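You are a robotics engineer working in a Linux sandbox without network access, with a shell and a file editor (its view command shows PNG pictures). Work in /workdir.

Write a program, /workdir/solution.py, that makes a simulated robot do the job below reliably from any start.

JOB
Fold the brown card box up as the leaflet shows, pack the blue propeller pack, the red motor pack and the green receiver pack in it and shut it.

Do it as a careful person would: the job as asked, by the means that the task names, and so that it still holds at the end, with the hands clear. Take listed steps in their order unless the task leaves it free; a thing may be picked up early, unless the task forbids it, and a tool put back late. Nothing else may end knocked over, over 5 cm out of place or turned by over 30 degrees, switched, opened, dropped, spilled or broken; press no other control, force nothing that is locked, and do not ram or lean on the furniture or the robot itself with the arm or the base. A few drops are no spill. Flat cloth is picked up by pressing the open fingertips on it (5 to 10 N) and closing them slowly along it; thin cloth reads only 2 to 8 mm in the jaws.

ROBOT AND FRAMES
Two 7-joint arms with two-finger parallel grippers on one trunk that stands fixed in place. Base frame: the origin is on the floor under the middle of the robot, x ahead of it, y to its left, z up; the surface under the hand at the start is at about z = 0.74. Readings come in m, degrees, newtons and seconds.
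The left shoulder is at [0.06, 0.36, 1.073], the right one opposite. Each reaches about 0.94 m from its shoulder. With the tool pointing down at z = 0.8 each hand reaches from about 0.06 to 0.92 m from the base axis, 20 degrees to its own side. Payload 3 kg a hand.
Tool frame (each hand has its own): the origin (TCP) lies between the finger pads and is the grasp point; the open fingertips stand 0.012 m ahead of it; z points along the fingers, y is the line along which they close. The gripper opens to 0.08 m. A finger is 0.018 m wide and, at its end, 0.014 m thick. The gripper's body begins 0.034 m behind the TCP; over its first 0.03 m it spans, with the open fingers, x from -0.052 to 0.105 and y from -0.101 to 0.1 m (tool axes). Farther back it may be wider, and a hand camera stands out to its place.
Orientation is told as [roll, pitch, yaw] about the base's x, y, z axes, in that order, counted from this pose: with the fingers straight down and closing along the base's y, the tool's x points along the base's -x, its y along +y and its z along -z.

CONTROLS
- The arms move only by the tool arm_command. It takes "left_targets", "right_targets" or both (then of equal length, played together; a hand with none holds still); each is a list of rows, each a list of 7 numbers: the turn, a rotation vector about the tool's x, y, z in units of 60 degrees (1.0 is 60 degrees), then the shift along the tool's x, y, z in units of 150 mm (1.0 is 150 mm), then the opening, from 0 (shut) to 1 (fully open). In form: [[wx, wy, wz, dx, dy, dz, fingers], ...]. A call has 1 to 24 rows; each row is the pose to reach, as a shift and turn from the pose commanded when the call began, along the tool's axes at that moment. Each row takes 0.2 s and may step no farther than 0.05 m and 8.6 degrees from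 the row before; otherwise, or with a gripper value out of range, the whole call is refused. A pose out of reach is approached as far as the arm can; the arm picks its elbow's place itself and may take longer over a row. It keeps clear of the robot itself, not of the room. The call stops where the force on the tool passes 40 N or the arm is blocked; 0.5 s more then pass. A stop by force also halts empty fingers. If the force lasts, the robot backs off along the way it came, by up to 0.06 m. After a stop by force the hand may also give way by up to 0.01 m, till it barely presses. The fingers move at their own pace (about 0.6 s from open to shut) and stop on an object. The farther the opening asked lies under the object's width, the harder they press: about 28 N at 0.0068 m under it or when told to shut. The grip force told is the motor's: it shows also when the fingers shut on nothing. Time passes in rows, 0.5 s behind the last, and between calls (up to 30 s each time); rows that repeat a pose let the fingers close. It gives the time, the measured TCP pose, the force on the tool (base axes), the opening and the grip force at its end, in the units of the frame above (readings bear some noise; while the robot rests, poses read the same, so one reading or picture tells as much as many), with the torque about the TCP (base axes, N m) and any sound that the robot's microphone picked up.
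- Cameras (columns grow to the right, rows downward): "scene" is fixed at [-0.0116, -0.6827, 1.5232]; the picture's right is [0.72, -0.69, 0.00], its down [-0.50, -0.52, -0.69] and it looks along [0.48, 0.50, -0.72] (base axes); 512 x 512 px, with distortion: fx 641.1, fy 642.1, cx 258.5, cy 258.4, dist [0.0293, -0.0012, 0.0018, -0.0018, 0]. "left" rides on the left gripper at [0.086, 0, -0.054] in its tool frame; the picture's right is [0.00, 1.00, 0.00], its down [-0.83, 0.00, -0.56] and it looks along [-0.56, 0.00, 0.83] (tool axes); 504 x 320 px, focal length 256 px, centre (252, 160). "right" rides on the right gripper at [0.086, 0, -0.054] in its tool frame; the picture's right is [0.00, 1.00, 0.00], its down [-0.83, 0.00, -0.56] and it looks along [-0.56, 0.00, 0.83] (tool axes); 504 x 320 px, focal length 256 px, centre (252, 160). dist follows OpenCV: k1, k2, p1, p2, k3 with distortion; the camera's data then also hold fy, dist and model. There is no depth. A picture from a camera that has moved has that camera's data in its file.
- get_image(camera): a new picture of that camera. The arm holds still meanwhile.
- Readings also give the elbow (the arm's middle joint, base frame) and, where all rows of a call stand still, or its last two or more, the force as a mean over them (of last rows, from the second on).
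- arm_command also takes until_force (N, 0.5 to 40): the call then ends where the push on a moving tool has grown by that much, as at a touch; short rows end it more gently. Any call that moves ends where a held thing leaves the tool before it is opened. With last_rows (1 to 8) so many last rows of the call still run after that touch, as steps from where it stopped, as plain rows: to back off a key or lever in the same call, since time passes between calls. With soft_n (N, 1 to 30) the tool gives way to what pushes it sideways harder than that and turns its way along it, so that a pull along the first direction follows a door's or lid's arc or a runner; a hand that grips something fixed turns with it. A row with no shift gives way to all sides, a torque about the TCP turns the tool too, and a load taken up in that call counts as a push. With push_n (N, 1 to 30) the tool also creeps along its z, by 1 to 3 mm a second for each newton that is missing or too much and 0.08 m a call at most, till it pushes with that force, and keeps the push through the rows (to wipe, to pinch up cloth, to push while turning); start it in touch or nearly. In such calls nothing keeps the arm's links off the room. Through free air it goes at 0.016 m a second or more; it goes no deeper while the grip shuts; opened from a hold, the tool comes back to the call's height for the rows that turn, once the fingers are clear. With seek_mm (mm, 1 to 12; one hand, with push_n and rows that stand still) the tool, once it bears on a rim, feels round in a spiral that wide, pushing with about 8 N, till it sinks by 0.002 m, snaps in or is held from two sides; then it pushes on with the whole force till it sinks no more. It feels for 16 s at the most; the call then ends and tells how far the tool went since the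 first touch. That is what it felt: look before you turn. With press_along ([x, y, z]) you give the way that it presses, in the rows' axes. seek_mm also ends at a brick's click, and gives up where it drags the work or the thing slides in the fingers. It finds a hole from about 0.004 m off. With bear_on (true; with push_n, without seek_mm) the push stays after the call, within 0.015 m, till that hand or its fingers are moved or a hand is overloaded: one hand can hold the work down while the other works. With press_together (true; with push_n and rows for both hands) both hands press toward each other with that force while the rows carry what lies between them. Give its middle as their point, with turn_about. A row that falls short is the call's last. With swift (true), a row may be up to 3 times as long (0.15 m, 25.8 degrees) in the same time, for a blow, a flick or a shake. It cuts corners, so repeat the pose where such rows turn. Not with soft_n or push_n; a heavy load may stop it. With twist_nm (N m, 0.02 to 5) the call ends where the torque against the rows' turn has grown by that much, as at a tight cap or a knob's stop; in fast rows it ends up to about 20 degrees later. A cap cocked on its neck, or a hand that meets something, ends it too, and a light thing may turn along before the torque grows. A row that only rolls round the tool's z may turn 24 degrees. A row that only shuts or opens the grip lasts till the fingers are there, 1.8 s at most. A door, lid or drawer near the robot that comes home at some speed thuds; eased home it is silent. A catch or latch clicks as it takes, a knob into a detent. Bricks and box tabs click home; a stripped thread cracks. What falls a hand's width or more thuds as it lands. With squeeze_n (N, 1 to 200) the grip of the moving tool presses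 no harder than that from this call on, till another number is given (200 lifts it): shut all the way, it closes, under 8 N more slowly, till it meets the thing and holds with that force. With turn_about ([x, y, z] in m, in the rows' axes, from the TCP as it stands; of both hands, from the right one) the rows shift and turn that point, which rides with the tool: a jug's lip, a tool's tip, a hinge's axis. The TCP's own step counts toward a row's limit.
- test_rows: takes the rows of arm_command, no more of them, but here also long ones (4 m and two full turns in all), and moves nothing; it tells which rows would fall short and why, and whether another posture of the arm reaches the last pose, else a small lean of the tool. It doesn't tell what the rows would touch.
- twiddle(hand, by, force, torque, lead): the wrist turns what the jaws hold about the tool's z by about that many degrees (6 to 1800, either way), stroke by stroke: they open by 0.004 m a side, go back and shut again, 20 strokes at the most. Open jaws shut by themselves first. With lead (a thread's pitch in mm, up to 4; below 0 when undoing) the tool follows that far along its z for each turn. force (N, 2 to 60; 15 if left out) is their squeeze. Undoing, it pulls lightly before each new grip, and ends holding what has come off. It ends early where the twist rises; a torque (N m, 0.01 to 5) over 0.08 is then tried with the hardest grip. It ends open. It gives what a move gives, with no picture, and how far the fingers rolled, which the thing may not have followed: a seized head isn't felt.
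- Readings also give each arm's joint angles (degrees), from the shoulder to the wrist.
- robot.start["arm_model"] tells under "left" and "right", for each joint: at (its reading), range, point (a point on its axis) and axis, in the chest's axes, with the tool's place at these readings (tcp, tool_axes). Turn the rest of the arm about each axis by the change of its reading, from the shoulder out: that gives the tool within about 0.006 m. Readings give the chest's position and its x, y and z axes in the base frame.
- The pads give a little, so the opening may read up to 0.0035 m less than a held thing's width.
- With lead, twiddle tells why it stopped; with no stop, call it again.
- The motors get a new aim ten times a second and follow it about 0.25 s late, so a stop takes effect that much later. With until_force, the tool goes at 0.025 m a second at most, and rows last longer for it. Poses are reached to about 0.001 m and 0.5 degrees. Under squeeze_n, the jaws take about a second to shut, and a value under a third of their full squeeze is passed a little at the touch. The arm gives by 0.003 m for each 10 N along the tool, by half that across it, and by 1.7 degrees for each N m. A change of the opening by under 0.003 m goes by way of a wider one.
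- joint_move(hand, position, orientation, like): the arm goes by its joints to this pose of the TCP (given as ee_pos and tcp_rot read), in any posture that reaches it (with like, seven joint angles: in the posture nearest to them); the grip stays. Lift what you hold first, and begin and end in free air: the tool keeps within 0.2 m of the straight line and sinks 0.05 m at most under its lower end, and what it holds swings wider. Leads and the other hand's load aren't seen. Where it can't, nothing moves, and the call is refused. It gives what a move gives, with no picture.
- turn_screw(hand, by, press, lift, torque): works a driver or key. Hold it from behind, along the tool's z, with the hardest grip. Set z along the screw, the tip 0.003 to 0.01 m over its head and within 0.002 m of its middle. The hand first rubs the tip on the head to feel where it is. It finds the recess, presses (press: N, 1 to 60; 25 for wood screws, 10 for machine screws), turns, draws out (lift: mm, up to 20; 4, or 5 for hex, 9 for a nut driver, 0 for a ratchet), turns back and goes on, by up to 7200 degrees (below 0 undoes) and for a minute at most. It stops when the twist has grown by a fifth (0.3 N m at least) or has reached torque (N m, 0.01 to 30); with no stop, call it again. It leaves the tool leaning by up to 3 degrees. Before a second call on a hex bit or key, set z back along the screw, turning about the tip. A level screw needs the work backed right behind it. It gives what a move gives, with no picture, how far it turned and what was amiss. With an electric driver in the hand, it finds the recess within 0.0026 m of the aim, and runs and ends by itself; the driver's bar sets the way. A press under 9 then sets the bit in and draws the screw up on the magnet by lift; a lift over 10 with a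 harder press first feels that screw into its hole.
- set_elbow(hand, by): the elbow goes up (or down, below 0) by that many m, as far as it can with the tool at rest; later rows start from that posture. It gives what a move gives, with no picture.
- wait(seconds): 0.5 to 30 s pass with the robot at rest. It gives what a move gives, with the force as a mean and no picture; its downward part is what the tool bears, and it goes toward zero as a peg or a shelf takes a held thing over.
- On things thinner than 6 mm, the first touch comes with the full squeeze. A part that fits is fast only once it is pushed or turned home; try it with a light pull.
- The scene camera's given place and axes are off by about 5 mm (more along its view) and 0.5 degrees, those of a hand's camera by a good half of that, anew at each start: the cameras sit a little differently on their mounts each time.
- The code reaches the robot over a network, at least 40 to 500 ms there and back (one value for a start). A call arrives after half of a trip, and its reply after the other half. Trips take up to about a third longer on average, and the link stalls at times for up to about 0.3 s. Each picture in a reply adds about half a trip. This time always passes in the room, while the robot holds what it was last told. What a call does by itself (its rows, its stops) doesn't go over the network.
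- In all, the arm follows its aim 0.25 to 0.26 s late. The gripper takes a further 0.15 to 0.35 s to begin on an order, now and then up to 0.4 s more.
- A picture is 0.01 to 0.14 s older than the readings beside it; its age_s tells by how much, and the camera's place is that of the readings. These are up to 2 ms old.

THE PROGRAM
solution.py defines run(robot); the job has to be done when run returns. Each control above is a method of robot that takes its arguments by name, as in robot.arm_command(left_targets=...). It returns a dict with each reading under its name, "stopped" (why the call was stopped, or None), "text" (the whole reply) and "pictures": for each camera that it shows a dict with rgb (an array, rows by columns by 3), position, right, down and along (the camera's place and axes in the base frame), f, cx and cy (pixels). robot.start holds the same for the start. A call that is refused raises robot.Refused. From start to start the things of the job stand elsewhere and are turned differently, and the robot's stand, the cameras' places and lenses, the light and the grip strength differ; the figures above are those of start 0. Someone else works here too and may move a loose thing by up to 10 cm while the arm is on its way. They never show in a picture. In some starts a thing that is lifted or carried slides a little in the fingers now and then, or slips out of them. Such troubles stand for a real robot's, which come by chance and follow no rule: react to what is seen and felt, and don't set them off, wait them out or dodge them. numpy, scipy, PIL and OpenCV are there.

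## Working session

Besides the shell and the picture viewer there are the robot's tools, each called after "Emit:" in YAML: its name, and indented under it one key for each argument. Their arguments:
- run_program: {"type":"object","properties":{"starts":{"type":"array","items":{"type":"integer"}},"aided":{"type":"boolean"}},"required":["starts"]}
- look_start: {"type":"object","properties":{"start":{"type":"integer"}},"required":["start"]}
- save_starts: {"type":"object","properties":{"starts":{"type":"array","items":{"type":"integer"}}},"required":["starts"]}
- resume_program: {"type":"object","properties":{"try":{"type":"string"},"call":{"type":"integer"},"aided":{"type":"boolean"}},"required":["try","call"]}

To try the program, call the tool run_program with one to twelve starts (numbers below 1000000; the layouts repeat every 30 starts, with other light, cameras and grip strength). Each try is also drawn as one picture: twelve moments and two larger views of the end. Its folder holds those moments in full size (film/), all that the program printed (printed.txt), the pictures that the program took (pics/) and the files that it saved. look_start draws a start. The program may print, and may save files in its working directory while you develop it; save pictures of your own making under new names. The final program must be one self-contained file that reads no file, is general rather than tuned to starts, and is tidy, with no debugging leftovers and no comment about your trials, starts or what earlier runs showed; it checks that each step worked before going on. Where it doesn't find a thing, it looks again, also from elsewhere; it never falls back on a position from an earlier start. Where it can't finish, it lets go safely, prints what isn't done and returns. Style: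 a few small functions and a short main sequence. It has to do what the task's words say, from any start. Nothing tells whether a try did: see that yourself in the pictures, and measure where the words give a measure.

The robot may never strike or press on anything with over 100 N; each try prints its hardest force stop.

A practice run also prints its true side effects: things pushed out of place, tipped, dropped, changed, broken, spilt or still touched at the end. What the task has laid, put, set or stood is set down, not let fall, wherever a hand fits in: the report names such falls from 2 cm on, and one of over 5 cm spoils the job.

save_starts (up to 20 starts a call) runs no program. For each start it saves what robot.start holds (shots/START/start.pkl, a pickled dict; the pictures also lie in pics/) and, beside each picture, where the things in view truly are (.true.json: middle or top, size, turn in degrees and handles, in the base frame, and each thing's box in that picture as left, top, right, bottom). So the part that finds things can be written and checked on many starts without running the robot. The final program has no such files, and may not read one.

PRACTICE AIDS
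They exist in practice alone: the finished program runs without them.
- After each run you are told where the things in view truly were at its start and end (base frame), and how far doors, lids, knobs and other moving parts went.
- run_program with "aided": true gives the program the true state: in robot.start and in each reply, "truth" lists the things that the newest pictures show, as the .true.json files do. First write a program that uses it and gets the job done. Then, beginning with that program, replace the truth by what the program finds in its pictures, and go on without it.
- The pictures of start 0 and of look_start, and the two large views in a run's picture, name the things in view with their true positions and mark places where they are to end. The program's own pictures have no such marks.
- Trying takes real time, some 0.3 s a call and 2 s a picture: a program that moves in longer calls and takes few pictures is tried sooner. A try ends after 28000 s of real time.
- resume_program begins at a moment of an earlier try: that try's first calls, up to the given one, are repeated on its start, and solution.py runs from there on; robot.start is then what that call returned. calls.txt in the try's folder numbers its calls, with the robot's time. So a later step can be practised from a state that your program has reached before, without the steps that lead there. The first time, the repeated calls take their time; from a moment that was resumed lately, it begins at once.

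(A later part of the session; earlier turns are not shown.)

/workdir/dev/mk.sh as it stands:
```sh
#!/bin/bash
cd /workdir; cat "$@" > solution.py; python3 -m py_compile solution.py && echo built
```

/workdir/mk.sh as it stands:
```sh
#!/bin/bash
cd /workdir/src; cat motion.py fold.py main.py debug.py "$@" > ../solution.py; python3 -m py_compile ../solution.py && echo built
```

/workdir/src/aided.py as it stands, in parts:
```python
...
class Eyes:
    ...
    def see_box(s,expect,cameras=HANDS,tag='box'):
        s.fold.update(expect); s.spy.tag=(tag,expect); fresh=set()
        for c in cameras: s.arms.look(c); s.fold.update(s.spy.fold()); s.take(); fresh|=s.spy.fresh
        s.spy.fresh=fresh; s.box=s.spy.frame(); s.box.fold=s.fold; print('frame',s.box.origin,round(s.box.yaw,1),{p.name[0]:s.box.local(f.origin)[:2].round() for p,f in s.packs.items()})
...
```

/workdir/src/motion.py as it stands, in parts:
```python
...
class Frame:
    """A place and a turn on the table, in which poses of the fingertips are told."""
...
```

```bash
cd /workdir; cat src/motion.py src/fold.py
```

```text
"""Fold a card mailer box, pack three packs in it and shut it.

Lengths are in mm and angles in degrees.  The box's own frame has its origin on the table under the
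middle of the base, x across the box (away from the robot), y toward the front wall and z up.
"""
import re
from collections import Counter, namedtuple
from functools import partial

import cv2
import numpy as np
from scipy.spatial.transform import Rotation

HANDS = ("left", "right")
DOWN = np.diag([-1.0, 1.0, -1.0])
TABLE, CLEAR = 740.0, 90.0
Pose = namedtuple("Pose", "place axes gap pace", defaults=[40.0])


class Trouble(Exception):
    """A step did not come out as it should."""


def vec(*values):
    return np.array(values, float)


def turn(axis, angle):
    return Rotation.from_euler(axis, angle, degrees=True).as_matrix()


def polar(radius, angle):
    return radius * vec(np.cos(np.radians(angle)), np.sin(np.radians(angle)))


# ---------------------------------------------------------------- arms

class Arms:
    """Moves the hands through poses given in the base frame."""

    def __init__(self, robot):
        self.robot, self.reading, self.clicks = robot, robot.start, 0
        self.aim = {hand: self.pose(hand) for hand in HANDS}

    def pose(self, hand):
        r = self.reading
        return Pose(1000 * vec(*r[hand + "_ee_pos"]), turn("xyz", r[hand + "_tcp_rot"]) @ DOWN,
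                    float(np.clip(1000 * r[hand + "_gripper_width"], 0, 80)))

    def force(self, hand):
        return vec(*self.reading.get(hand + "_mean force", self.reading[hand + "_ft_force"]))

    def look(self, camera):
        return self.robot.get_image(camera=camera)["pictures"][camera]

    def between(self, paths):
        """Cuts the hands' ways into rows, so that both hands reach each of their poses together."""
        last, rows = {hand: self.aim[hand] for hand in paths}, {hand: [] for hand in paths}
        for index in range(max(map(len, paths.values()))):
            goals = {hand: path[min(index, len(path) - 1)] for hand, path in paths.items()}
            spins = {h: Rotation.from_matrix(last[h].axes.T @ goal.axes).as_rotvec() for h, goal in goals.items()}
            count = max(max(1, np.linalg.norm(goal.place - last[h].place) / goal.pace, np.degrees(np.linalg.norm(spins[h])) / 8)
                        for h, goal in goals.items())
            for part in np.linspace(0, 1, int(np.ceil(count - 1e-6)) + 1)[1:]:
                for h, goal in goals.items():
                    rows[h].append(Pose(last[h].place + part * (goal.place - last[h].place),
                                        last[h].axes @ Rotation.from_rotvec(part * spins[h]).as_matrix(), goal.gap))
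            last = goals
        return rows

    def row(self, hand, pose):
        start = self.aim[hand]
        spin = np.degrees(Rotation.from_matrix(start.axes.T @ pose.axes).as_rotvec())
        return [*(spin / 60).tolist(), *(start.axes.T @ (pose.place - start.place) / 150).tolist(), pose.gap / 80]

    def play(self, paths, limits):
        """Sends one call of rows and tells why it was stopped, if it was."""
        rows = {hand + "_targets": [self.row(hand, pose) for pose in path] for hand, path in paths.items()}
        self.reading = self.robot.arm_command(**rows, **limits)
        self.aim.update({hand: path[-1] for hand, path in paths.items()})
        self.clicks += self.reading["text"].count("click")
        why = self.reading["stopped"] or ("out of reach" if "out of reach" in self.reading["text"] else None)
        for hand in HANDS:
            pose, aim = self.pose(hand), self.aim[hand]
            astray = np.linalg.norm(self.force(hand)) < 1.8 and np.linalg.norm(pose.place - aim.place) > 1.8
            if why or astray:
                self.aim[hand] = pose._replace(gap=aim.gap)
        return why

    def move(self, rest=0, spare=2, **paths_and_limits):
        """Plays left=[poses] and right=[poses], each at its pace in mm a row, and tells why it was stopped, if it was.

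        After a jolt that has passed, both hands take up their poses again and the move goes on.
        """
        limits = {k: v for k, v in paths_and_limits.items() if k not in HANDS}
        paths = self.between({h: p for h, p in paths_and_limits.items() if h in HANDS})
        paths = {h: p + p[-1:] * rest for h, p in paths.items()}
        for first in range(0, max(map(len, paths.values())), 24):
            before = {h: [self.aim[h]._replace(pace=3)] for h in HANDS}
            why = self.play({h: p[first:first + 24] for h, p in paths.items()}, limits)
            if why and spare and re.search(r"held thing left|limit at 4[01] N", why):
                row = re.search(r"row (\d+)", why)
                reached = first + max(0, int(row[1]) - 2) if row else first
                again = {h: [p[reached]._replace(pace=3), *p[reached + 1:]] for h, p in paths.items()}
                return self.move(spare=spare - 1, **{**before, **again}, **limits)
            if why:
                return why
        return None

    def both(self, **paths_and_options):
        why = self.move(**paths_and_options)
        if why:
            raise Trouble(f"a move was stopped: {why}")

    def go(self, hand, *poses, **options):
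        self.both(**{hand: poses}, **options)

    def shifted(self, hand, shift=(0, 0, 0), gap=None, pace=40):
        aim = self.aim[hand]
        return Pose(aim.place + shift, aim.axes, aim.gap if gap is None else gap, pace)


class Frame:
    """A place and a turn on the table, in which poses of the fingertips are told."""

    def __init__(self, x, y, yaw, z=TABLE):
        self.origin, self.yaw, self.axes = vec(x, y, z), yaw, turn("z", yaw)

    def point(self, x, y, z=0.0):
        return self.origin + self.axes @ (x, y, z)

    def local(self, points):
        return (points - self.origin) @ self.axes

    def sub(self, x, y, yaw=0):
        return Frame(*self.point(x, y)[:2], self.yaw + yaw, self.origin[2])

    def toward(self, other, part):
        return Frame(*(self.origin + part * (other.origin - self.origin))[:2], self.yaw + part * (other.yaw - self.yaw))

    def tip(self, x, y, z, yaw=0, gap=0, lean=(0, 0), at=(0, 0), pace=40):
        """The pose that puts the point `at` of the fingertips' plane there; the wrist leans toward +x, +y."""
        axes = self.axes @ turn("y", lean[0]) @ turn("x", -lean[1]) @ turn("z", yaw) @ DOWN
        return Pose(self.point(x, y, z) - axes @ (*at, 12), axes, gap, pace)


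# ---------------------------------------------------------------- folding

CARD, WALL, SIDE_X, WALL_Y, EAR_Y = 3.0, 51.0, 71.5, 86.5, 83.3
INNER_Y, INNER, LID, WING_X, WING, FLAP = 144.4, 49.6, 162.9, 67.2, 43.3, 42.6
ACROSS = {"left": -90, "right": 90}
AWAY = {"left": 1, "right": -1}
OTHER = {"left": "right", "right": "left"}
LANE = {"left": 100, "right": -190}
SIDES, ENDS = ((1, "far"), (-1, "near")), ((1, "front"), (-1, "back"))
SHOULDER = {"left": (60, 360), "right": (60, -360)}
HIGH, GIVE = 170.0, 0.37
LEAFLET, TABLE_LEFT, TABLE_BACK = 420.0, 392.0, 185.0


def level(pose, height):
    """The pose straight over or under this one with the fingertips at that height."""
    return pose._replace(place=pose.place + (0, 0, TABLE + height - pose.place[2] - 12 * pose.axes[2, 2]), pace=45)


def raised(pose, height):
    return max(pose._replace(pace=45), level(pose, height), key=lambda choice: choice.place[2])


def travel(arms, box, height=CLEAR, **goals):
    """Brings the hands up, apart and over their new poses, so that they only turn where they are clear of each other."""
    def aside(hand, pose):
        x, y, z = box.local(pose.place)
        return pose._replace(place=box.point(np.clip(x, -20, 80), AWAY[hand] * max(AWAY[hand] * y, abs(LANE[hand])), z))

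    paths = {}
    for hand, goal in goals.items():
        start, goal = raised(arms.aim[hand], height), raised(goal, height)
        paths[hand] = [arms.shifted(hand, (0, 0, 8), pace=8), start, aside(hand, start), aside(hand, goal), goal]
    arms.both(**paths)


def pinning(spot, z=CARD, gap=80, lean=-22):
    """The pose that touches the card at `spot` and height z, with the wrist leaning out of the way."""
    return spot.tip(0, 0, z + 0.15 * abs(lean), 0, gap, (lean, 0))


def pin(arms, box, hand, touch, ready, force=28, height=CLEAR):
    """Presses the box down with one hand at the pose `touch`, while the other hand comes over the pose `ready`."""
    travel(arms, box, height, **{hand: touch, OTHER[hand]: ready})
    steps = ((25, 45), (4, 11), (-1, 1.3), (-GIVE * (force - 4), 2.5))
    arms.go(hand, *[touch._replace(place=touch.place + (0, 0, z), pace=pace) for z, pace in steps], rest=2)
    for _ in range(3):
        if abs(excess := arms.force(hand)[2] - force) > 2.5:
            arms.go(hand, arms.shifted(hand, (0, 0, GIVE * np.clip(excess, -10, 10))), rest=2)


def pin_end(arms, box, hand, y, ready, force=28, height=CLEAR, **how):
    pin(arms, box, hand, pinning(box.sub(0, y, ACROSS[hand]), **how), ready, force, height)


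def lowered(pose):
    return [pose._replace(place=pose.place + (0, 0, z), pace=pace) for z, pace in ((18, 45), (4, 8), (0, 2))]


def square_blank(arms, box, goal):
    """Pushes the flat blank sideways to `goal` by its edges, with one finger at each end."""
    front, back = (np.sign(goal.local(box.point(0, y))[0]) for y in (158, -325))
    choices = [(69, -325, 0)] if back > 0 else [(-69, -325, 25), (-130, -105, 25)]
    spots = {"left": (front * (SIDE_X + 9), 158, -24 * (goal.local(box.point(0, 158))[0] > 40)),
             "right": max(choices, key=lambda spot: np.linalg.norm(box.point(*spot[:2])[:2] - SHOULDER["right"]))}
    starts = {hand: box.tip(x + 9 * np.sign(x), y + 5 * AWAY[hand], 1.5 + 0.155 * abs(lean), lean=(lean, 0))
              for hand, (x, y, lean) in spots.items()}
    travel(arms, box, **starts)
    arms.both(**{hand: lowered(start) for hand, start in starts.items()})
    arms.both(**{hand: [goal.tip(x, y, 1.5 + 0.155 * abs(lean), lean=(lean, 0), pace=8)] for hand, (x, y, lean) in spots.items()})


def shove_blank(arms, box, way):
    """Pushes the flat blank lengthwise by the end of its flap."""
    def fingers(y):
        return box.tip(0, y - WALL_Y - WALL - LID - FLAP, 1.2, ACROSS["right"], 60, (0, -4), (-9, 0), 12)

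    travel(arms, box, left=box.tip(0, 200, HIGH), right=fingers(-10))
    arms.go("right", *lowered(fingers(-10)), fingers(way), fingers(way - 8))


def lift_edge(arms, hand, hinge, finger, length, force):
    """Slides a fingertip up to a flat panel's free edge, pushes it toward its crease and lifts it by friction.

    `finger` makes a pose of the tip's distance from the crease and its height.
    """
    def go(*steps):
        poses = [finger(x, z)._replace(pace=pace) for x, z, pace in steps]
        arms.go(hand, *[pose._replace(place=pose.place + (0, 0, low)) for pose in poses], rest=2)
        return arms.force(hand) @ hinge.axes

    depth, low = -4, 0.5
    push, _, bearing = go((length + 6, 20, 45), (length + 6, 4, 8), (length + 6, 0.5, 1.3))
    while push < force:
        depth, low = depth + 1.5, low + np.clip(GIVE * (bearing - 2.5), -1.2, 1.2)
        if depth > 18:
            raise Trouble("the card's edge was not felt")
        push, _, bearing = go((length - depth, 0, 1.5))
    go(*[(*polar(length, tilt) - (depth - np.interp(tilt, (20, 50), (0, push / 3.5 - 2)), 0), 40) for tilt in np.linspace(3, 50, 14)])


def crack(arms, box, hand, touch, hinge, yaw, length, force):
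    """Starts a fold with the side of the shut fingers and lets it spring back, while the other hand pins the card."""
    def finger(x, z):
        return hinge.tip(x, 0, z, yaw, 0, (np.clip(z / 2 - 4, -2, 12), 0), (polar(9, yaw)[0], 0), 6)

    pin(arms, box, OTHER[hand], touch, finger(length + 6, 0), 30)
    lift_edge(arms, hand, hinge, finger, length, force)
    arms.go(hand, *[finger(*polar(length, tilt) - (0, 2)) for tilt in np.linspace(50, 15, 7)], finger(length + 8, 10))


def crack_across(arms, box, side, x, y, length):
    """Starts a fold at the far or the near side, pinning the card in line with the push."""
    if side > 0:
        crack(arms, box, "right", pinning(box.sub(-35, y + 25), lean=-20), box.sub(x, y - 20), 0, length, 16)
    else:
        crack(arms, box, "left", pinning(box.sub(35, y - 25), lean=25), box.sub(-x, y + 20, 180), 180, length, 16)


def crease(arms, box, hand, touch, side, hinge, y, length, angle, lean=0):
    """Folds a started panel at one side over to `angle` with a finger's pad, and lets it spring back."""
    def pad(x, z, pace=40):
        return box.tip(side * (hinge + x - 25), y, z + 0.15 * lean, ACROSS[hand], 50, (0, lean * AWAY[hand]), pace=pace)

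    def pushing(tilt, pace=8):
        along = polar(length - 1.2, tilt) - (0, 10.8) if tilt < 90 else polar(length - 12, tilt)
        return pad(*along + polar(CARD / 2, tilt - 90) + (0, CARD / 2), pace)

    pin(arms, box, OTHER[hand], touch, pad(length + 5, 0))
    arms.go(hand, pad(length + 5, 26), pad(length + 5, 7, 8))
    for part in np.array_split(np.arange(angle, 16, -8)[::-1], 2):
        arms.go(hand, *[pushing(tilt) for tilt in part], rest=1)
    arms.go(hand, pad(12, length - 8, 12), pad(12, 70))


def start_side(arms, box, side):
    crack_across(arms, box, side, SIDE_X, 0, WALL)


def fold_side(arms, box, side):
    crease(arms, box, "left", pinning(box.sub(0, -155, ACROSS["right"])), side, SIDE_X, 20, WALL, 130)


def fold_ear(arms, box, side, end):
    """Sweeps one ear round and then pinches it toward its side wall, so that it comes to rest square."""
    def jaws(x, y, gap, z=35, pace=40):
        return box.tip(side * x, end * y, z, ACROSS[hand], gap, (0, 10 * AWAY[hand]), pace=pace)

    def behind(angle, z=35):
        hinge, radius = np.interp(angle, (110, 130), (78, SIDE_X)), np.interp(angle, (25, 70), (48, 40))
        along, facing = polar(1, 90 + angle), polar(1, angle)
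        x, y = (hinge, EAR_Y) + radius * along + (CARD / 2 + np.abs(facing) @ (7, 9)) * facing
        gap = np.interp(angle, (35, 88, 108, 128, 145, 165), (0, 60, 60, 46, 33, 20))
        return jaws(x + 7 + gap / 2, y, gap, z)

    hand, pinned = ("left", -155) if end > 0 else ("left", -250) if side < 0 else ("right", 177)
    pin_end(arms, box, OTHER[hand], pinned, jaws(117, 131, 0))
    arms.go(hand, jaws(117, 131, 0, pace=20), jaws(97, 131, 0, pace=10), *map(behind, (5, 20, 35, *np.linspace(41, 88, 9))), rest=2)
    arms.go(hand, *map(behind, np.linspace(94, 160, 12)), *[jaws(68, 47, gap) for gap in (20, 20, 15)], rest=2)
    arms.go(hand, *map(behind, np.linspace(155, 85, 8)), behind(85), behind(85, z=85))


def raise_front(arms, box):
    """Stands the front wall up by its far edge and lets it spring back."""
    def finger(y, z, lean=0, pace=8):
        return box.tip(0, y, z, ACROSS["left"], 0, (0, lean), (-9, 0), pace)

    def around(radius, angle, lower=0):
        return finger(*(WALL_Y, CARD / 2 - lower) + polar(radius, angle), np.interp(angle, (25, 55, 116), (0, 15, 28)), 16)

    crack(arms, box, "left", pinning(box.sub(0, -35, ACROSS["right"]), lean=-8), box.sub(0, INNER_Y, 90), 180, INNER, 8)
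    arms.go("left", finger(199, 7), finger(187, 10), *[around(np.interp(a, (15, 25, 40), (102, 98, 97)), a, 12) for a in range(17, 56, 3)], rest=1)
    arms.go("left", *[around(86, a) for a in range(54, 117, 5)], rest=1)
    arms.go("left", *[around(90, a) for a in (100, 85, 70, 55)], finger(170, 70, 15, 16), finger(175, 110, 0, 16))


def lock_front(arms, box):
    """Rolls the front wall over the ears and presses its tabs home, while the right hand holds the side walls upright."""
    def jaws(inner, outer, z):
        return box.tip(0, (inner + outer) / 2, z, 0, outer - inner, pace=8)

    def leading(y, z):
        return jaws(y + 14, y + 74, z)

    def on_ears(z, gap, pace=4):
        return box.tip(0, -81, z + 1, ACROSS["right"], gap, (0, -20), pace=pace)

    travel(arms, box, 110, left=leading(165, 0), right=on_ears(0, 80))
    arms.go("right", on_ears(72, 80, 15), *map(on_ears, np.linspace(65, 43, 14), np.linspace(80, 26, 14)), rest=3)
    arms.go("left", leading(165, 85), leading(143, 80), *[leading(*(WALL_Y, 1.5) + polar(107 - a / 5, a)) for a in range(55, 91, 7)], rest=1)
    arms.go("left", *[leading(*p) for p in ((75, 90), (62, 89), (50, 87), (40, 83), (31, 76), (26, 68), (25, 61), (25, 56))], rest=1)
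    for steps in (((41.5, 95, 48), (45, 93, 41), (50, 91, 35), (54, 90, 28), (54, 90, 20), (54, 90, 13)),
                  ((59, 90, 13), (64, 90, 13), (69, 90, 13), (74, 90, 13), (78, 89, 13), (83, 83, 13))):
        arms.go("left", *[jaws(*step) for step in steps for _ in range(2)], rest=2)
    arms.clicks = 0
    for squeeze, z in ((8, 1), (200, 1), (8, -1), (200, -1), (4, -1)):
        if arms.clicks < 2:
            arms.go("left", jaws(83, 83, z)._replace(pace=1.5), rest=3, squeeze_n=squeeze)
    arms.go("left", jaws(69, 97, 8), rest=3, squeeze_n=200)
    if arms.clicks < 2:
        raise Trouble("the front wall's tabs did not click home")


def slide(arms, box, goal):
    """Draws the tray to `goal` by its front wall."""
    def grip(frame, z, gap, pace=40):
        return frame.tip(0, 83, z, 0, gap, pace=pace)

    travel(arms, box, left=grip(box, 30, 36))
    arms.go("left", grip(box, 30, 36, 15))
    arms.go("left", grip(box, 30, 0), squeeze_n=15)
    arms.go("left", grip(goal, 30, 0, 12), rest=2)
    arms.go("left", grip(goal, 30, 36), squeeze_n=200)


def start_wing(arms, box, side):
    crack_across(arms, box, side, WING_X, -236, WING)


def fold_wing(arms, box, side):
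    if side > 0:
        crease(arms, box, "right", pinning(box.sub(0, -81, ACROSS["left"]), 49, lean=-18), 1, WING_X, -255, WING, 177, 15)
    else:
        crease(arms, box, "left", pinning(box.sub(0, -330, ACROSS["right"]), gap=70), -1, WING_X, -215, WING, 177, 17)


def lid_point(wall, lid, along, across=0):
    """Where (y, z) a point of the lid is, with the back wall and the lid folded by these angles."""
    y, z = (WALL_Y, CARD / 2) + polar(WALL, wall) + polar(along, wall + lid) + polar(across, wall + lid + 90)
    return -y, z


def lift_lid(arms, box):
    """Lifts the lid off the table by its far wing."""
    def jaws(angle, gap, across=14, pace=15):
        return box.tip(WING_X, *lid_point(angle, 0, 125, across), ACROSS["right"], gap, (0, angle - 20), pace=pace)

    pin_end(arms, box, "left", 76, jaws(0, 40), 26, z=54, lean=-30)
    arms.go("right", jaws(0, 40), rest=1)
    arms.go("right", jaws(0, 0), squeeze_n=12)
    arms.go("right", *[jaws(angle, 0) for angle in (*range(4, 61, 4), 52, 44, 36, 28, 20)], rest=1)
    arms.go("right", jaws(20, 30), squeeze_n=200)
    arms.go("right", jaws(20, 30, CLEAR, 30))


def raise_back(arms, box):
    """Takes the flap between the fingers, stands the back wall up by it and then creases it."""
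    def fork(wall, lid, flap, heading, gap=6, out=-14, pace=15):
        y, z = lid_point(wall, lid, LID + polar(28, flap)[0], polar(28, flap)[1]) + polar(out, 180 - heading)
        return box.tip(30, y, z, 0, gap, (0, heading - 90), pace=pace)

    def turned(wall, lid, heading, **how):
        return fork(wall, lid, heading - wall - lid, heading, **how)

    wall, lid, flap = (box.fold[name] for name in ("back wall", "lid", "flap"))
    pin_end(arms, box, "left", 76, fork(wall, lid, flap, 55, 56, 70), 26, 140, z=54, lean=-36)
    arms.go("right", fork(wall, lid, flap, 55, 56, 70, 40), fork(wall, lid, flap, 55, 56), rest=1)
    arms.go("right", *[fork(wall + (45 - wall) * k, lid + (8 - lid) * k, flap, 55, 56 - 50 * k) for k in np.linspace(0, 1, 12)], rest=2)
    arms.go("right", *[turned(a, 10, max(55, a - 5)) for a in np.linspace(48, 92, 12)], rest=2)
    arms.go("right", *[turned(a, 8, 87 + (92 - a) * 0.62) for a in np.linspace(88, 24, 12)], rest=2)
    arms.go("right", *[turned(a, 8, 110) for a in (30, 36, 42, 48, 54)], rest=1)
    arms.go("right", *[turned(a, 4, a + 55) for a in (48, 42, 36)], turned(32, 2, 87, gap=50), rest=2)
    arms.go("right", turned(32, 2, 87, gap=50, out=50, pace=30))


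def on_lid(box, wall, lid, along=151, across=-CARD / 2, pace=16):
    """The right hand's pose with its fingertips on the outside of the lid."""
    return box.tip(0, *lid_point(wall, lid, along, across), ACROSS["right"], 64, (0, -50), (-9, 0), pace)


def swing_lid(arms, box):
    """Pushes the lid up and over with the right hand, and holds it ajar."""
    wall = box.fold["back wall"] - 8
    behind = on_lid(box, wall + 8, 0, 250, 25, 40)
    pin_end(arms, box, "left", 78, behind, 18, 180, z=54, lean=-38)
    arms.go("right", behind, on_lid(box, wall, 0, 215, pace=30), on_lid(box, wall, 0), rest=1)
    arms.go("right", *[on_lid(box, a, np.interp(a, (35, 55), (0, 10))) for a in np.linspace(wall, 91, 16)],
            *[on_lid(box, 91, a) for a in np.linspace(14, 42, 8)], rest=1)
    arms.go("left", arms.shifted("left", box.axes @ (0, 8, 10), pace=6), arms.shifted("left", box.axes @ (0, 70, 30), pace=20),
            box.tip(0, 170, 150, 0, 30, (0, 34)))
    arms.go("right", *[on_lid(box, 91, a, pace=8) for a in np.linspace(46, 61, 5)], rest=1)


def tuck_flap(arms, box):
    """Takes the lid over with the left hand, bends the flap in behind the front wall and presses the lid shut."""
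    def astride(lid, flap, lever=22, tilt=52, pace=5):
        y, z = lid_point(90, lid, *(LID, 0) + polar(lever, flap) + polar(CARD / 2, flap - 90))
        return box.tip(0, y, z, 0, 30, (0, tilt + lid - 90), (0, 15), pace)

    def pressing(lid, lean=8, gap=60, pace=4):
        return box.tip(0, *lid_point(90, lid, 138, -CARD / 2), 0, gap, (0, lean), (0, -gap / 2), pace)

    def backing(away, z=47, pace=5):
        return box.tip(0, -WALL_Y - away, z, ACROSS["right"], 64, (0, -32), (-9, 0), pace)

    arms.go("left", astride(52, 49, 32, 72, 30), astride(62, 52, 30, 62), rest=1)
    arms.go("right", on_lid(box, 91, 61, 120, -20), backing(20, 117, 30), backing(20, pace=20), backing(0), rest=1)
    arms.go("left", *[astride(62 + 3 * k, 52 + 54 * k, 30 - 8 * k, 62 - 10 * k) for k in np.linspace(0.1, 1, 10)], rest=2)
    arms.go("left", *[astride(lid, 106, pace=3) for lid in (69, 73, 77)], rest=2)
    arms.go("left", pressing(77, 24, 32), pressing(77, 8, 36), pressing(77), pressing(83, pace=3), pressing(89.5, pace=2), rest=2)
    arms.both(left=[pressing(80, pace=3)], right=[backing(15, pace=3)])
```

```bash
cd /workdir; cat src/main.py
```

```text
# ---------------------------------------------------------------- packing

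Pack = namedtuple("Pack", "name size berth hue")
PACKS = (Pack("green receiver pack", (58, 34, 17), (-28, 26), 140), Pack("red motor pack", (44, 40, 20), (33, 26), 0),
         Pack("blue propeller pack", (84, 34, 18), (0, -37), 218))
GRIP_Z, CARRY_Z = 10, 76
GRIPPER = vec(*[(x, y, -34) for x in (-30, 30) for y in (-102, -50, 50, 102)], (-52, 0, -70), (105, -20, -40), (105, 20, -40))
Hold = namedtuple("Hold", "shift turn width")


def outline(frame, length, width):
    """Points round a rectangle on the table."""
    return vec(*[frame.point(x * length / 2, y * width / 2) for x in np.linspace(-1, 1, 5) for y in np.linspace(-1, 1, 5)])


def distance(points, frame, length, width):
    """How far the points keep from a rectangle on the table."""
    return (np.abs(frame.local(points)[:, :2]) - (length / 2, width / 2)).max(axis=1).min()


def hand_at(spot, hold):
    return spot.sub(hold.shift, 0, hold.turn)


def room(eyes, pack, spot, hold):
    """How much room the left hand has when it holds the pack so at that spot."""
    hand = hand_at(spot, hold)
    if not -150 < (hand.yaw + 180) % 360 - 180 < 66:
        return -100
    pose = hand.tip(0, 0, GRIP_Z)
    x, y, z = eyes.leaflet.local(pose.place + GRIPPER @ pose.axes.T).T
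    taken = np.vstack([outline(hand, 18, hold.width + 46), outline(spot, *pack.size[:2])])
    return min(np.maximum(0.5 * z - 0.866 * x, np.abs(y) - LEAFLET / 2).min(), TABLE_BACK - x.max(),
               np.linalg.norm(pose.place[:2] - SHOULDER["left"]) - 295,
               *[10 + distance(taken, at, *other.size[:2]) for other, at in eyes.packs.items() if other != pack])


def best_hold(eyes, pack):
    length, width, _ = pack.size
    holds = [Hold(shift, turn, width) for shift in (0, -length / 4, length / 4) for turn in (0, 180)]
    holds += [Hold(0, turn, length) for turn in (90, -90) if length < 60]
    return max(holds, key=lambda hold: min(20, room(eyes, pack, eyes.packs[pack], hold)) - abs(hold.shift) / 4 - hold.width / 8)


def holds_it(arms, hold):
    return abs(arms.pose("left").gap - hold.width) < 7


def pick(arms, eyes, pack):
    """Comes over a pack, looks whether it is still there, grips it and lifts it."""
    for _ in range(4):
        spot, hold = eyes.packs[pack], best_hold(eyes, pack)
        gap = min(80, hold.width + 22)
        arms.go("left", level(arms.aim["left"], CARRY_Z), hand_at(spot, hold).tip(0, 0, CARRY_Z, gap=gap), rest=1)
        if not eyes.see_pack(pack):
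            find_pack(arms, eyes, pack)
        elif np.linalg.norm(eyes.packs[pack].origin - spot.origin) < 15:
            break
    else:
        raise Trouble(f"the {pack.name} does not keep its place")
    hold = best_hold(eyes, pack)
    hand, gap = hand_at(eyes.packs[pack], hold), min(80, hold.width + 22)
    arms.go("left", hand.tip(0, 0, 66, gap=gap), hand.tip(0, 0, 30, gap=gap, pace=20), hand.tip(0, 0, GRIP_Z, gap=gap, pace=5), rest=1)
    arms.go("left", arms.shifted("left", gap=0))
    if holds_it(arms, hold):
        arms.go("left", hand.tip(0, 0, 36, pace=10))
    if not holds_it(arms, hold):
        raise Trouble(f"the {pack.name} is not in the fingers")
    return hold


def set_down(arms, pack, hold, spot, floor, height):
    """Carries the held pack at `height` to the spot and lets go of it on the floor there."""
    def at(z, gap=0, pace=25):
        return hand_at(spot, hold).tip(0, 0, z, gap=gap, pace=pace)

    arms.go("left", raised(arms.aim["left"], height)._replace(pace=20), at(height), rest=1)
    if not holds_it(arms, hold):
        raise Trouble(f"the {pack.name} slipped out of the fingers")
    arms.move(left=[at(floor + GRIP_Z + 12, pace=10), at(floor + GRIP_Z - 0.5, pace=3)], rest=1, until_force=8)
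    arms.go("left", arms.shifted("left", gap=hold.width + 7), rest=1)
    arms.go("left", raised(arms.aim["left"], CARRY_Z)._replace(pace=20))


def find_pack(arms, eyes, pack):
    """Looks for a pack from high over several parts of the table."""
    for y, lean in ((300, 10), (300, 24), (150, 20)):
        arms.go("left", eyes.leaflet.tip(-160, y, CARRY_Z + 20, 0, 80), eyes.leaflet.tip(-160, y, 240, 0, 80, (lean, 0)), rest=1)
        if eyes.see_pack(pack):
            return
    raise Trouble(f"the {pack.name} was not found")


def in_tray(eyes, pack):
    return distance(outline(eyes.packs[pack], *pack.size[:2]), eyes.box, 0, 0) < 45 and all(
        np.abs(eyes.box.local(outline(eyes.packs[pack], *pack.size[:2]))).max(axis=0)[:2] < (SIDE_X, WALL_Y - 4))


def stow(arms, eyes, pack):
    arms.go("right", eyes.box.tip(40, -350, HIGH + 45, 0, 80, (24, -10)))
    hold = pick(arms, eyes, pack)
    berth = eyes.box.sub(*pack.berth, -hold.turn)
    set_down(arms, pack, hold, berth, CARD, CARRY_Z)
    eyes.packs[pack] = berth


def in_the_way(spot, pack, lane):
    return any(distance(outline(spot, *pack.size[:2]), *part) < 0 for part in lane)


def put_aside(arms, eyes, pack, lane):
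    """Moves a pack to the nearest free spot beside the leaflet."""
    hold, start = pick(arms, eyes, pack), eyes.packs[pack]
    spots = [eyes.leaflet.sub(x, y, -90 - hold.turn) for x in range(50, -121, -10) for y in range(280, 381, 10)]
    spots = [spot for spot in spots if not in_the_way(spot, pack, lane)
             and eyes.leaflet.local(outline(spot, *pack.size[:2]))[:, 1].max() < TABLE_LEFT]
    spot = max(spots, key=lambda spot: min(15, room(eyes, pack, spot, hold)), default=start)
    set_down(arms, pack, hold, spot, 0, 42 if eyes.box.fold["far side"] < 10 else CARRY_Z)
    eyes.packs[pack] = spot


def clear_lane(arms, eyes, goal, parts):
    """Moves aside the packs that lie on the box's way to `goal`; `parts` are its (front end, width) with room for the fingers."""
    way = ((eyes.box.toward(goal, 0.5), 22), (goal, 0))
    lane = [(frame, width - 2 * less, 2 * (end - less)) for frame, less in way for end, width in parts]
    for pack in sorted(PACKS, key=lambda pack: -eyes.packs[pack].origin[0]):
        if in_the_way(eyes.packs[pack], pack, lane):
            put_aside(arms, eyes, pack, lane)
            return False
    return True


# ---------------------------------------------------------------- the job

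BLANK_ROOM, TRAY_ROOM = ((156, 275), (228, 205)), ((128, 190),)


def work_line(eyes):
    """The box's place brought onto the line, in front of the leaflet, along which the hands have room all round it."""
    return Frame(eyes.leaflet.origin[0] - 188, eyes.box.origin[1], 0)


def stand_back(arms, eyes, lid_up):
    """Brings the hands to where their cameras see the whole box."""
    line, (height, view) = work_line(eyes), (HIGH + 20, HIGH + 45) if lid_up else (CLEAR, HIGH)
    travel(arms, line, height, **{hand: line.tip(22, LANE[hand], view, 0, 80, (24, 0)) for hand in HANDS})


def blank_goal(eyes):
    """Where both arms reach all round the blank, and it needs the least room from the packs."""
    x = work_line(eyes).origin[0]
    corners = np.vstack([outline(spot, *pack.size[:2]) for pack, spot in eyes.packs.items()])
    free = min(corners[np.abs(corners[:, 0] - x) < 105, 1], default=1000) - 234
    return Frame(x, max(np.interp(x, (366, 414, 464, 514), (-90, -150, -180, -160)), min(eyes.box.origin[1], free, -20)), 0)


def blank_error(eyes):
    goal = blank_goal(eyes)
    return max(abs(goal.local(eyes.box.point(0, y))[0]) for y in (158, -325)), goal.local(eyes.box.origin)[1]


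def blank_placed(eyes):
    across, along = blank_error(eyes)
    return eyes.box.fold["far side"] > 10 or (across < 7 and -12 < along < 8)


def place_blank(arms, eyes):
    box, goal, (across, along) = eyes.box, blank_goal(eyes), blank_error(eyes)
    if not clear_lane(arms, eyes, goal, BLANK_ROOM):
        return
    if across < 20 and along < -12:
        shove_blank(arms, box, -along)
    else:
        square_blank(arms, box, goal.sub(0, min(along, 0)))


def tray_goal(eyes):
    """Where both arms reach the lid."""
    x = work_line(eyes).origin[0]
    return Frame(x, max(np.interp(x, (380, 410, 464, 514), (15, -90, -100, -70)), eyes.box.origin[1]), 0)


def tray_placed(eyes):
    return eyes.box.fold["far wing"] > 10 or max(np.linalg.norm(tray_goal(eyes).local(eyes.box.point(0, y)) - (0, y, 0)) for y in (0, -300)) < 14


def place_tray(arms, eyes):
    goal = tray_goal(eyes)
    if clear_lane(arms, eyes, goal, TRAY_ROOM):
        slide(arms, eyes.box, goal)


def shut(arms, eyes):
    swing_lid(arms, eyes.box)
    eyes.see_box({"back wall": 91, "lid": 61}, ("left",))
    tuck_flap(arms, eyes.box)


Step = namedtuple("Step", "name act done expect tries", defaults=[{}, 3])


def folding(act, args, least, expect):
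    """A step that is done once the first panel in `expect` stands at that angle at least."""
    panel = next(iter(expect))
    return Step(f"fold the {panel}", lambda arms, eyes: act(arms, eyes.box, *args), lambda eyes: eyes.box.fold[panel] > least, expect)


def job():
    return [
        Step("lay the blank straight", place_blank, blank_placed, tries=10),
        *[folding(start_side, (side,), 10, {f"{name} side": 21}) for side, name in SIDES],
        *[folding(fold_side, (side,), 50, {f"{name} side": 63}) for side, name in SIDES],
        *[folding(fold_ear, (side, end), 70, {f"{name} {part} ear": 90}) for end, part in ENDS for side, name in SIDES[::-1]],
        folding(raise_front, (), 40, {"front wall": 58, "inner wall": 20}),
        folding(lock_front, (), 85, {"inner wall": 100, "wall top": 80, "front wall": 90, "far side": 90, "near side": 90}),
        Step("draw the tray along", place_tray, tray_placed, tries=6),
        *[folding(start_wing, (side,), 10, {f"{name} wing": 21}) for side, name in SIDES],
        *[folding(fold_wing, (side,), 70, {f"{name} wing": 90}) for side, name in SIDES],
        folding(lift_lid, (), 6, {"back wall": 12}),
        folding(raise_back, (), 25, {"back wall": 33, "flap": 49}),
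        *[Step(f"pack the {pack.name}", partial(stow, pack=pack), partial(in_tray, pack=pack), tries=5) for pack in PACKS],
        Step("shut the lid", shut, lambda eyes: eyes.box.fold["lid"] > 82, {"back wall": 89, "lid": 90, "flap": 86}),
    ]


def let_go(arms):
    """Opens the fingers a little where they hold something."""
    for hand in HANDS:
        gap = arms.pose(hand).gap
        arms.move(**{hand: [arms.shifted(hand, gap=min(80, gap + 14) if gap > 0.8 else 0)]}, rest=1, squeeze_n=200)


def work(arms, eyes, steps):
    """Does the first step that is not done yet and looks at the outcome, till all are done."""
    tries = Counter()
    while step := next((step for step in steps if not step.done(eyes)), None):
        tries[id(step)] += 1
        if tries[id(step)] > step.tries:
            raise Trouble(f"could not {step.name}")
        try:
            step.act(arms, eyes)
        except Trouble as trouble:
            print(f"While trying to {step.name}: {trouble}")
            let_go(arms)
        stand_back(arms, eyes, max(eyes.box.fold["back wall"], step.expect.get("back wall", 0)) > 6)
        eyes.see_box(step.expect)


def survey(arms, eyes):
    """Finds the things from high up, and then views the blank from two ways with each hand to set the cameras right."""
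    middle = Frame(390, -60, 0)
    arms.both(**{hand: [arms.shifted(hand, (420 - arms.aim[hand].place[0], 0, 0)), middle.tip(0, 1.15 * LANE[hand], 290, 0, 80, (20, 0))]
                 for hand in HANDS}, rest=1)
    eyes.find_things()
    arms.both(**{hand: [work_line(eyes).tip(25, LANE[hand], HIGH - 30, ACROSS[hand], 80)] for hand in HANDS}, rest=1)
    eyes.calibrate()
    stand_back(arms, eyes, False)
    eyes.calibrate()


def run(robot):
    arms = Arms(robot)
    eyes = Eyes(arms)
    try:
        survey(arms, eyes)
        work(arms, eyes, job())
        print("The box is folded, packed and shut.")
    except Trouble as trouble:
        print("Not done:", trouble)
```

```bash
cd /workdir; cat src/debug.py src/aided.py src/t7.py; cat dev/l.sh dev/tr.sh dev/o.sh
```

```text
# ================= practice layer
import sys,builtins
def print(*a): builtins.print(*a,file=sys.stdout if "mock" in sys.argv[0] else open("log.txt","a"))
np.set_printoptions(precision=1,suppress=True,linewidth=220)
class Spy:
    def __init__(s,robot):
        s.r=robot; s.Refused=robot.Refused; s.start=robot.start; s.truth={}; s.n=0; s.box=None; s.last=robot.start; s.quiet=False; s.take(robot.start)
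    def take(s,rep):
        if 'left_ee_pos' in rep: s.last=rep
        t=rep.get('truth')
        if t:
            if isinstance(t,dict): t=t.get('things',t)
            s.fresh={x['name'].replace('brown card box ','') for x in t}
            for x in t: s.truth[x['name'].replace('brown card box ','')]=x
        return rep
    def __getattr__(s,name):
        f=getattr(s.r,name)
        def call(**kw):
            rep=s.take(f(**kw)); s.n+=1
            if not s.quiet: s.show(name,kw,rep)
            return rep
        return call
    def ang(s): return ' '.join(''.join(w[0] for w in k.split())+'=%.0f'%v['now'] for k,v in s.truth.items() if 'now' in v and abs(v['now'])>0.9 and k in s.fresh and 'switch' not in k) if s.truth else ''
    def show(s,name,kw,rep):
        fr=sys._getframe(2)
        while fr.f_code.co_name in('move','go','look','both','each','play','<lambda>','<dictcomp>','<listcomp>'): fr=fr.f_back
        B=s.box or Frame(0,0,0); r=s.last; o=f"[{s.n}] {fr.f_code.co_name}:{fr.f_lineno}"
        open('joints.txt','a').write(repr((s.n,r['left_joint angles'],r['right_joint angles'],'meet the other' in rep['text'],'leant' in rep['text']))+'\n')
        if name=='get_image':
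            print(o,'look',kw['camera'],s.ang()); import json
            open('views.jsonl','a').write(json.dumps(dict(n=s.n,cam=kw['camera'],truth=rep.get('truth'),tag=getattr(s,'tag',None),hands={k:r[k] for k in r if k.endswith(('ee_pos','tcp_rot','gripper_width'))}))+'\n'); return
        for h in HANDS:
            R=turn('xyz',r[h+'_tcp_rot'])@DOWN; p=1000*vec(*r[h+'_ee_pos'])+12*R[:,2]; f=B.axes.T@vec(*r.get(h+'_mean force',r[h+'_ft_force']))
            if h+'_targets' in kw or kw.get('hand')==h: o+=f" {h[0].upper()}{B.local(p)} g{1000*r[h+'_gripper_width']:.1f}/{r[h+'_gripper_force']:.0f} F{np.round(f).astype(int)}"
            elif np.linalg.norm(f)>2.5: o+=f" {h[0]}F{np.round(f).astype(int)}"
        if 'brown card box' in s.truth:
            t=s.truth['brown card box']; o+=f" b{np.round(B.local(1000*vec(*t['centre']))-(0,0,1.5)).astype(int)}{(t['yaw']-B.yaw)%360-180:.0f}"+(f" t{t['tilt']}" if t['tilt'] else '')
        extra=[l for l in rep['text'].split('\n') if not l.startswith(('left_','right_','chest','clock','stops so far','left joints','right joints'))]
        print(o,s.ang(),[e[:160] for e in extra if e] or '')
    def frame(s):
        t=s.truth['brown card box']; a=t['yaw']+180
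        M={'brown card box':(0,0),'left side':(71.5,0),'right side':(-71.5,0),'front wall':(0,86.6),'back wall':(0,-86.6)}
        if abs(s.truth.get('back wall',{'now':9})['now'])<3: M['lid']=(0,-137.5)
        if abs(s.truth.get('front wall',{'now':9})['now'])<3: M['wall top']=(0,137.5)
        k=[n for n in M if n in s.fresh]
        A=np.array([complex(*M[n]) for n in k]); B=1000*np.array([complex(*s.truth[n].get('pivot',s.truth[n]['centre'])[:2]) for n in k])
        if len(k)>=4: a=np.degrees(np.angle(np.sum((B-B.mean())*np.conj(A-A.mean()))))
        c=B.mean()-A.mean()*np.exp(1j*np.radians(a))
        s.box=Frame(c.real,c.imag,(a+180)%360-180); return s.box
    def fold(s): return {rename(k):v['now'] for k,v in s.truth.items() if 'now' in v and k in s.fresh and 'switch' not in k}
def rename(k): return k.replace('left','far').replace('right','near').replace('lid wing','wing').replace('lid flap','flap')
NAMES=['far side','near side','far front ear','near front ear','far back ear','near back ear','front wall','wall top','inner wall','back wall','lid','far wing','near wing','flap']
class Eyes:
    def __init__(s,arms): s.arms=arms; s.spy=arms.robot; s.fold=dict.fromkeys(NAMES,0.); s.packs={}
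    def take(s):
        T=s.spy.truth
        for p in PACKS:
            if p.name in T and (p.name in s.spy.fresh or p not in s.packs): s.packs[p]=Frame(*1000*vec(*T[p.name]['centre'][:2]),T[p.name]['yaw'])
    def find_things(s):
        s.see_box({},tag='high'); t=s.spy.truth['box leaflet']['centre']; s.leaflet=Frame(1000*t[0]-96.5,1000*t[1],0)
    def calibrate(s): s.see_box({},tag='cal')
    def see_box(s,expect,cameras=HANDS,tag='box'):
        s.fold.update(expect); s.spy.tag=(tag,expect); fresh=set()
        for c in cameras: s.arms.look(c); s.fold.update(s.spy.fold()); s.take(); fresh|=s.spy.fresh
        s.spy.fresh=fresh; s.box=s.spy.frame(); s.box.fold=s.fold; print('frame',s.box.origin,round(s.box.yaw,1),{p.name[0]:s.box.local(f.origin)[:2].round() for p,f in s.packs.items()})
    def see_pack(s,pack):
        s.spy.tag=('pack',pack.name); s.arms.look('left'); s.take(); return pack.name in s.spy.fresh
_run=run
def run(robot): _run(Spy(robot))
def resumed(robot,upto):
    arms=Arms(Spy(robot)); eyes=Eyes(arms); steps=job()
    for st in steps[:upto]: eyes.fold.update(st.expect)
    eyes.find_things(); return arms,eyes,steps
def lock_front(arms, box):
    """Rolls the front wall over the ears and presses its tabs home, while the right hand holds the side walls upright."""
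    def jaws(inner, outer, z, pace=8):
        return box.tip(0, (inner + outer) / 2, z, 0, outer - inner, pace=pace)

    def leading(y, z):
        return jaws(y + 14, y + 74, z)

    def on_ears(z, gap, pace=4):
        return box.tip(0, -81, z + 1, ACROSS["right"], gap, (0, -20), pace=pace)

    travel(arms, box, 110, left=leading(165, 0), right=on_ears(0, 80))
    arms.go("right", on_ears(72, 80, 15), *map(on_ears, np.linspace(65, 43, 14), np.linspace(80, 26, 14)), rest=3)
    arms.go("right", on_ears(40, 26, 2), rest=2)
    arms.go("right", on_ears(37, 26, 2), rest=2)
    arms.go("left", leading(165, 85), leading(143, 80), *[leading(*(WALL_Y, 1.5) + polar(107 - a / 5, a)) for a in range(55, 91, 7)], rest=1)
    arms.go("left", *[leading(*p) for p in ((75, 90), (62, 89), (50, 87), (40, 83), (31, 76), (27, 69), (26, 64))], rest=1)
    arms.go("left", jaws(40, 70, 64), rest=2)
    for z in (56,52,48,44): arms.go("left", jaws(40, 70, z, 3), rest=2)
    arms.go("left", jaws(40, 70, 63, 4), jaws(40, 98, 63), rest=2)
    for step in ((40,98,55),(41.5, 95, 48), (45, 93, 41), (50, 91, 35), (54, 90, 28), (54, 90, 20), (54, 90, 13),(59, 90, 13), (64, 90, 13), (69, 90, 13), (74, 89, 13), (78.3, 88.5, 13)):
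        arms.go("left", jaws(*step), rest=2)
    arms.clicks = 0
    for z in (8,4,0,-3):
        if arms.clicks < 2 and arms.force("left")[2]<29:
            arms.go("left", jaws(78.3, 88.5, z, 1.5), rest=3)
    arms.go("left", jaws(69, 97, 8), rest=3, squeeze_n=200)
def run(robot):
    arms,eyes,steps=resumed(robot,10); lock_front(arms,eyes.box)
# run start from to
sed -n "$3,$4p" /workdir/runs/$1_start$2/log.txt | sed -E 's/  +/ /g; s/\[ /[/g; s/ \]/]/g; s/ (rfe|lfe|rs|ls|rbe|lbe|fw)=(88|89|9[0-4])//g' | cut -c1-${5:-220}
# troubles of a run
for d in /workdir/runs/$1_*; do echo "== $(basename $d)"; grep -n -B1 "^While\|^Not done\|^The box\|Error" $d/log.txt | grep -v "^--" | sed -E 's/  +/ /g; s/\[ /[/g; s/ (rfe|lfe|rs|ls|rbe|lbe|fw)=(88|89|9[0-4])//g' | cut -c1-${2:-230}; grep -A12 Traceback $d/printed.txt | tail -4; done
bash /workdir/dev/out.sh ${1:-220} | sed -E 's/ (rfe|lfe|rs|ls|rbe|lbe|fw)=(88|89|9[0-4])//g; s/ wt=(79|8[01])//; s/ iw=(98|99|100)//'
```

```bash
cd /workdir; python3 - <<'E'
s=open('src/aided.py').read()
s=s.replace("""s.see_box({},tag='high'); t=s.spy.truth['box leaflet']['centre']; s.leaflet=Frame(1000*t[0]-96.5,1000*t[1],0)""",
"""s.see_box({},tag='high'); t=s.spy.truth.get('box leaflet')
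        s.leaflet=Frame(1000*t['centre'][0]-96.5,1000*t['centre'][1],0) if t else Frame(s.box.origin[0]+188,s.box.origin[1]-60,0)""")
open('src/aided.py','w').write(s)
E
./mk.sh aided.py t7.py
```

```text
built
```

Emit:
resume_program:
  try: "089_start3"
  call: 143
  aided: true

```text
start 3: the program ran to its end; ended at 367 s after 30 calls; force stops 0; side effects: spares box right back ear is still touched; spares box left back ear is still touched; spares box roll is still touched; picture: runs/091_start3/film.png
truly, at the start (base frame, m): brown card box middle [0.489, -0.171, 0.741], turned 156.0 degrees; blue propeller pack middle [0.393, 0.143, 0.749], turned -132.0 degrees; brown card box inside top [0.489, -0.173, 0.743], turned 156.0 degrees; red motor pack middle [0.453, 0.06, 0.75], turned -4.0 degrees; green receiver pack middle [0.548, 0.127, 0.748], turned 104.0 degrees; box leaflet middle [0.749, -0.163, 0.873], turned -90.0 degrees; label carton middle [0.783, -0.225, 1.249], turned -94.0 degrees; lamp strip carton middle [0.783, -0.317, 1.262], turned -87.0 degrees; brown card box left side middle [0.579, -0.21, 0.741], turned to -0.0 degrees (shut 90.0, open 0.0); connector carton middle [0.783, -0.407, 1.24], turned -92.0 degrees; brown card box left back ear middle [0.534, -0.312, 0.741], turned to 0.0 degrees (shut 90.0, open 0.0); brown card box left front ear middle [0.623, -0.107, 0.741], turned to -0.0 degrees (shut 90.0, open 0.0); brown card box inner wall middle [0.557, -0.016, 0.741], turned to -0.0 degrees (shut 90.0, open 0.0); brown card box back wall middle [0.445, -0.274, 0.741], turned to -0.0 degrees (shut 90.0, open 0.0); brown card box wall top middle [0.546, -0.042, 0.741], turned to -0.0 degrees (shut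 90.0, open 0.0); brown card box front wall middle [0.534, -0.068, 0.741], turned to -0.0 degrees (shut 90.0, open 0.0)
truly, at the end (base frame, m): brown card box middle [0.471, -0.168, 0.741], turned 179.0 degrees; blue propeller pack middle [0.393, 0.143, 0.749], turned -132.0 degrees; brown card box inside top [0.471, -0.169, 0.743], turned 179.0 degrees; red motor pack middle [0.703, 0.117, 0.75], turned -89.0 degrees; green receiver pack middle [0.548, 0.127, 0.748], turned 104.0 degrees; brown card box front wall middle [0.473, -0.081, 0.767], turned to 89.5 degrees (shut 90.0, open 0.0); brown card box inner wall middle [0.473, -0.088, 0.768], turned to 99.3 degrees (shut 90.0, open 0.0); brown card box wall top middle [0.473, -0.084, 0.793], turned to 79.8 degrees (shut 90.0, open 0.0); brown card box right front ear middle [0.431, -0.083, 0.767], turned to 89.6 degrees (shut 90.0, open 0.0); brown card box left front ear middle [0.515, -0.085, 0.767], turned to 89.6 degrees (shut 90.0, open 0.0); brown card box left back ear middle [0.512, -0.25, 0.766], turned to 94.2 degrees (shut 90.0, open 0.0); brown card box right back ear middle [0.427, -0.248, 0.767], turned to 94.6 degrees (shut 90.0, open 0.0); brown card box back wall middle [0.469, -0.28, 0.742], turned to 0.4 degrees (shut 90.0, open 0.0); brown card box right side middle [0.4, -0.166, 0.767], turned to 90.1 degrees (shut 90.0, open 0.0); brown card box left side middle [0.542, -0.169, 0.767], turned to 90.8 degrees (shut 90.0, open 0.0); brown card box lid middle [0.467, -0.387, 0.742], turned to -0.4 degrees (shut 90.0, open 0.0)
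truly, parts that move: brown card box left side turns from 90 (shut) to 0 (open) degrees: -0 at the start, -0 to 90.8 on the way, 90.8 at the end; brown card box left back ear turns from 90 (shut) to 0 (open) degrees: 0 at the start, 0 to 94.2 on the way, 94.2 at the end; brown card box left front ear turns from 90 (shut) to 0 (open) degrees: -0 at the start, -0 to 100.3 on the way, 89.6 at the end; brown card box inner wall turns from 90 (shut) to 0 (open) degrees: -0 at the start, -0 to 118.6 on the way, 99.3 at the end; brown card box back wall turns from 90 (shut) to 0 (open) degrees: -0 at the start, -0 to 0.6 on the way, 0.4 at the end; brown card box wall top turns from 90 (shut) to 0 (open) degrees: -0 at the start, -0 to 80.2 on the way, 79.8 at the end; brown card box front wall turns from 90 (shut) to 0 (open) degrees: -0 at the start, -0 to 91.3 on the way, 89.5 at the end; brown card box right front ear turns from 90 (shut) to 0 (open) degrees: 90.5 at the start, 89.3 to 101.4 on the way, 89.6 at the end
```

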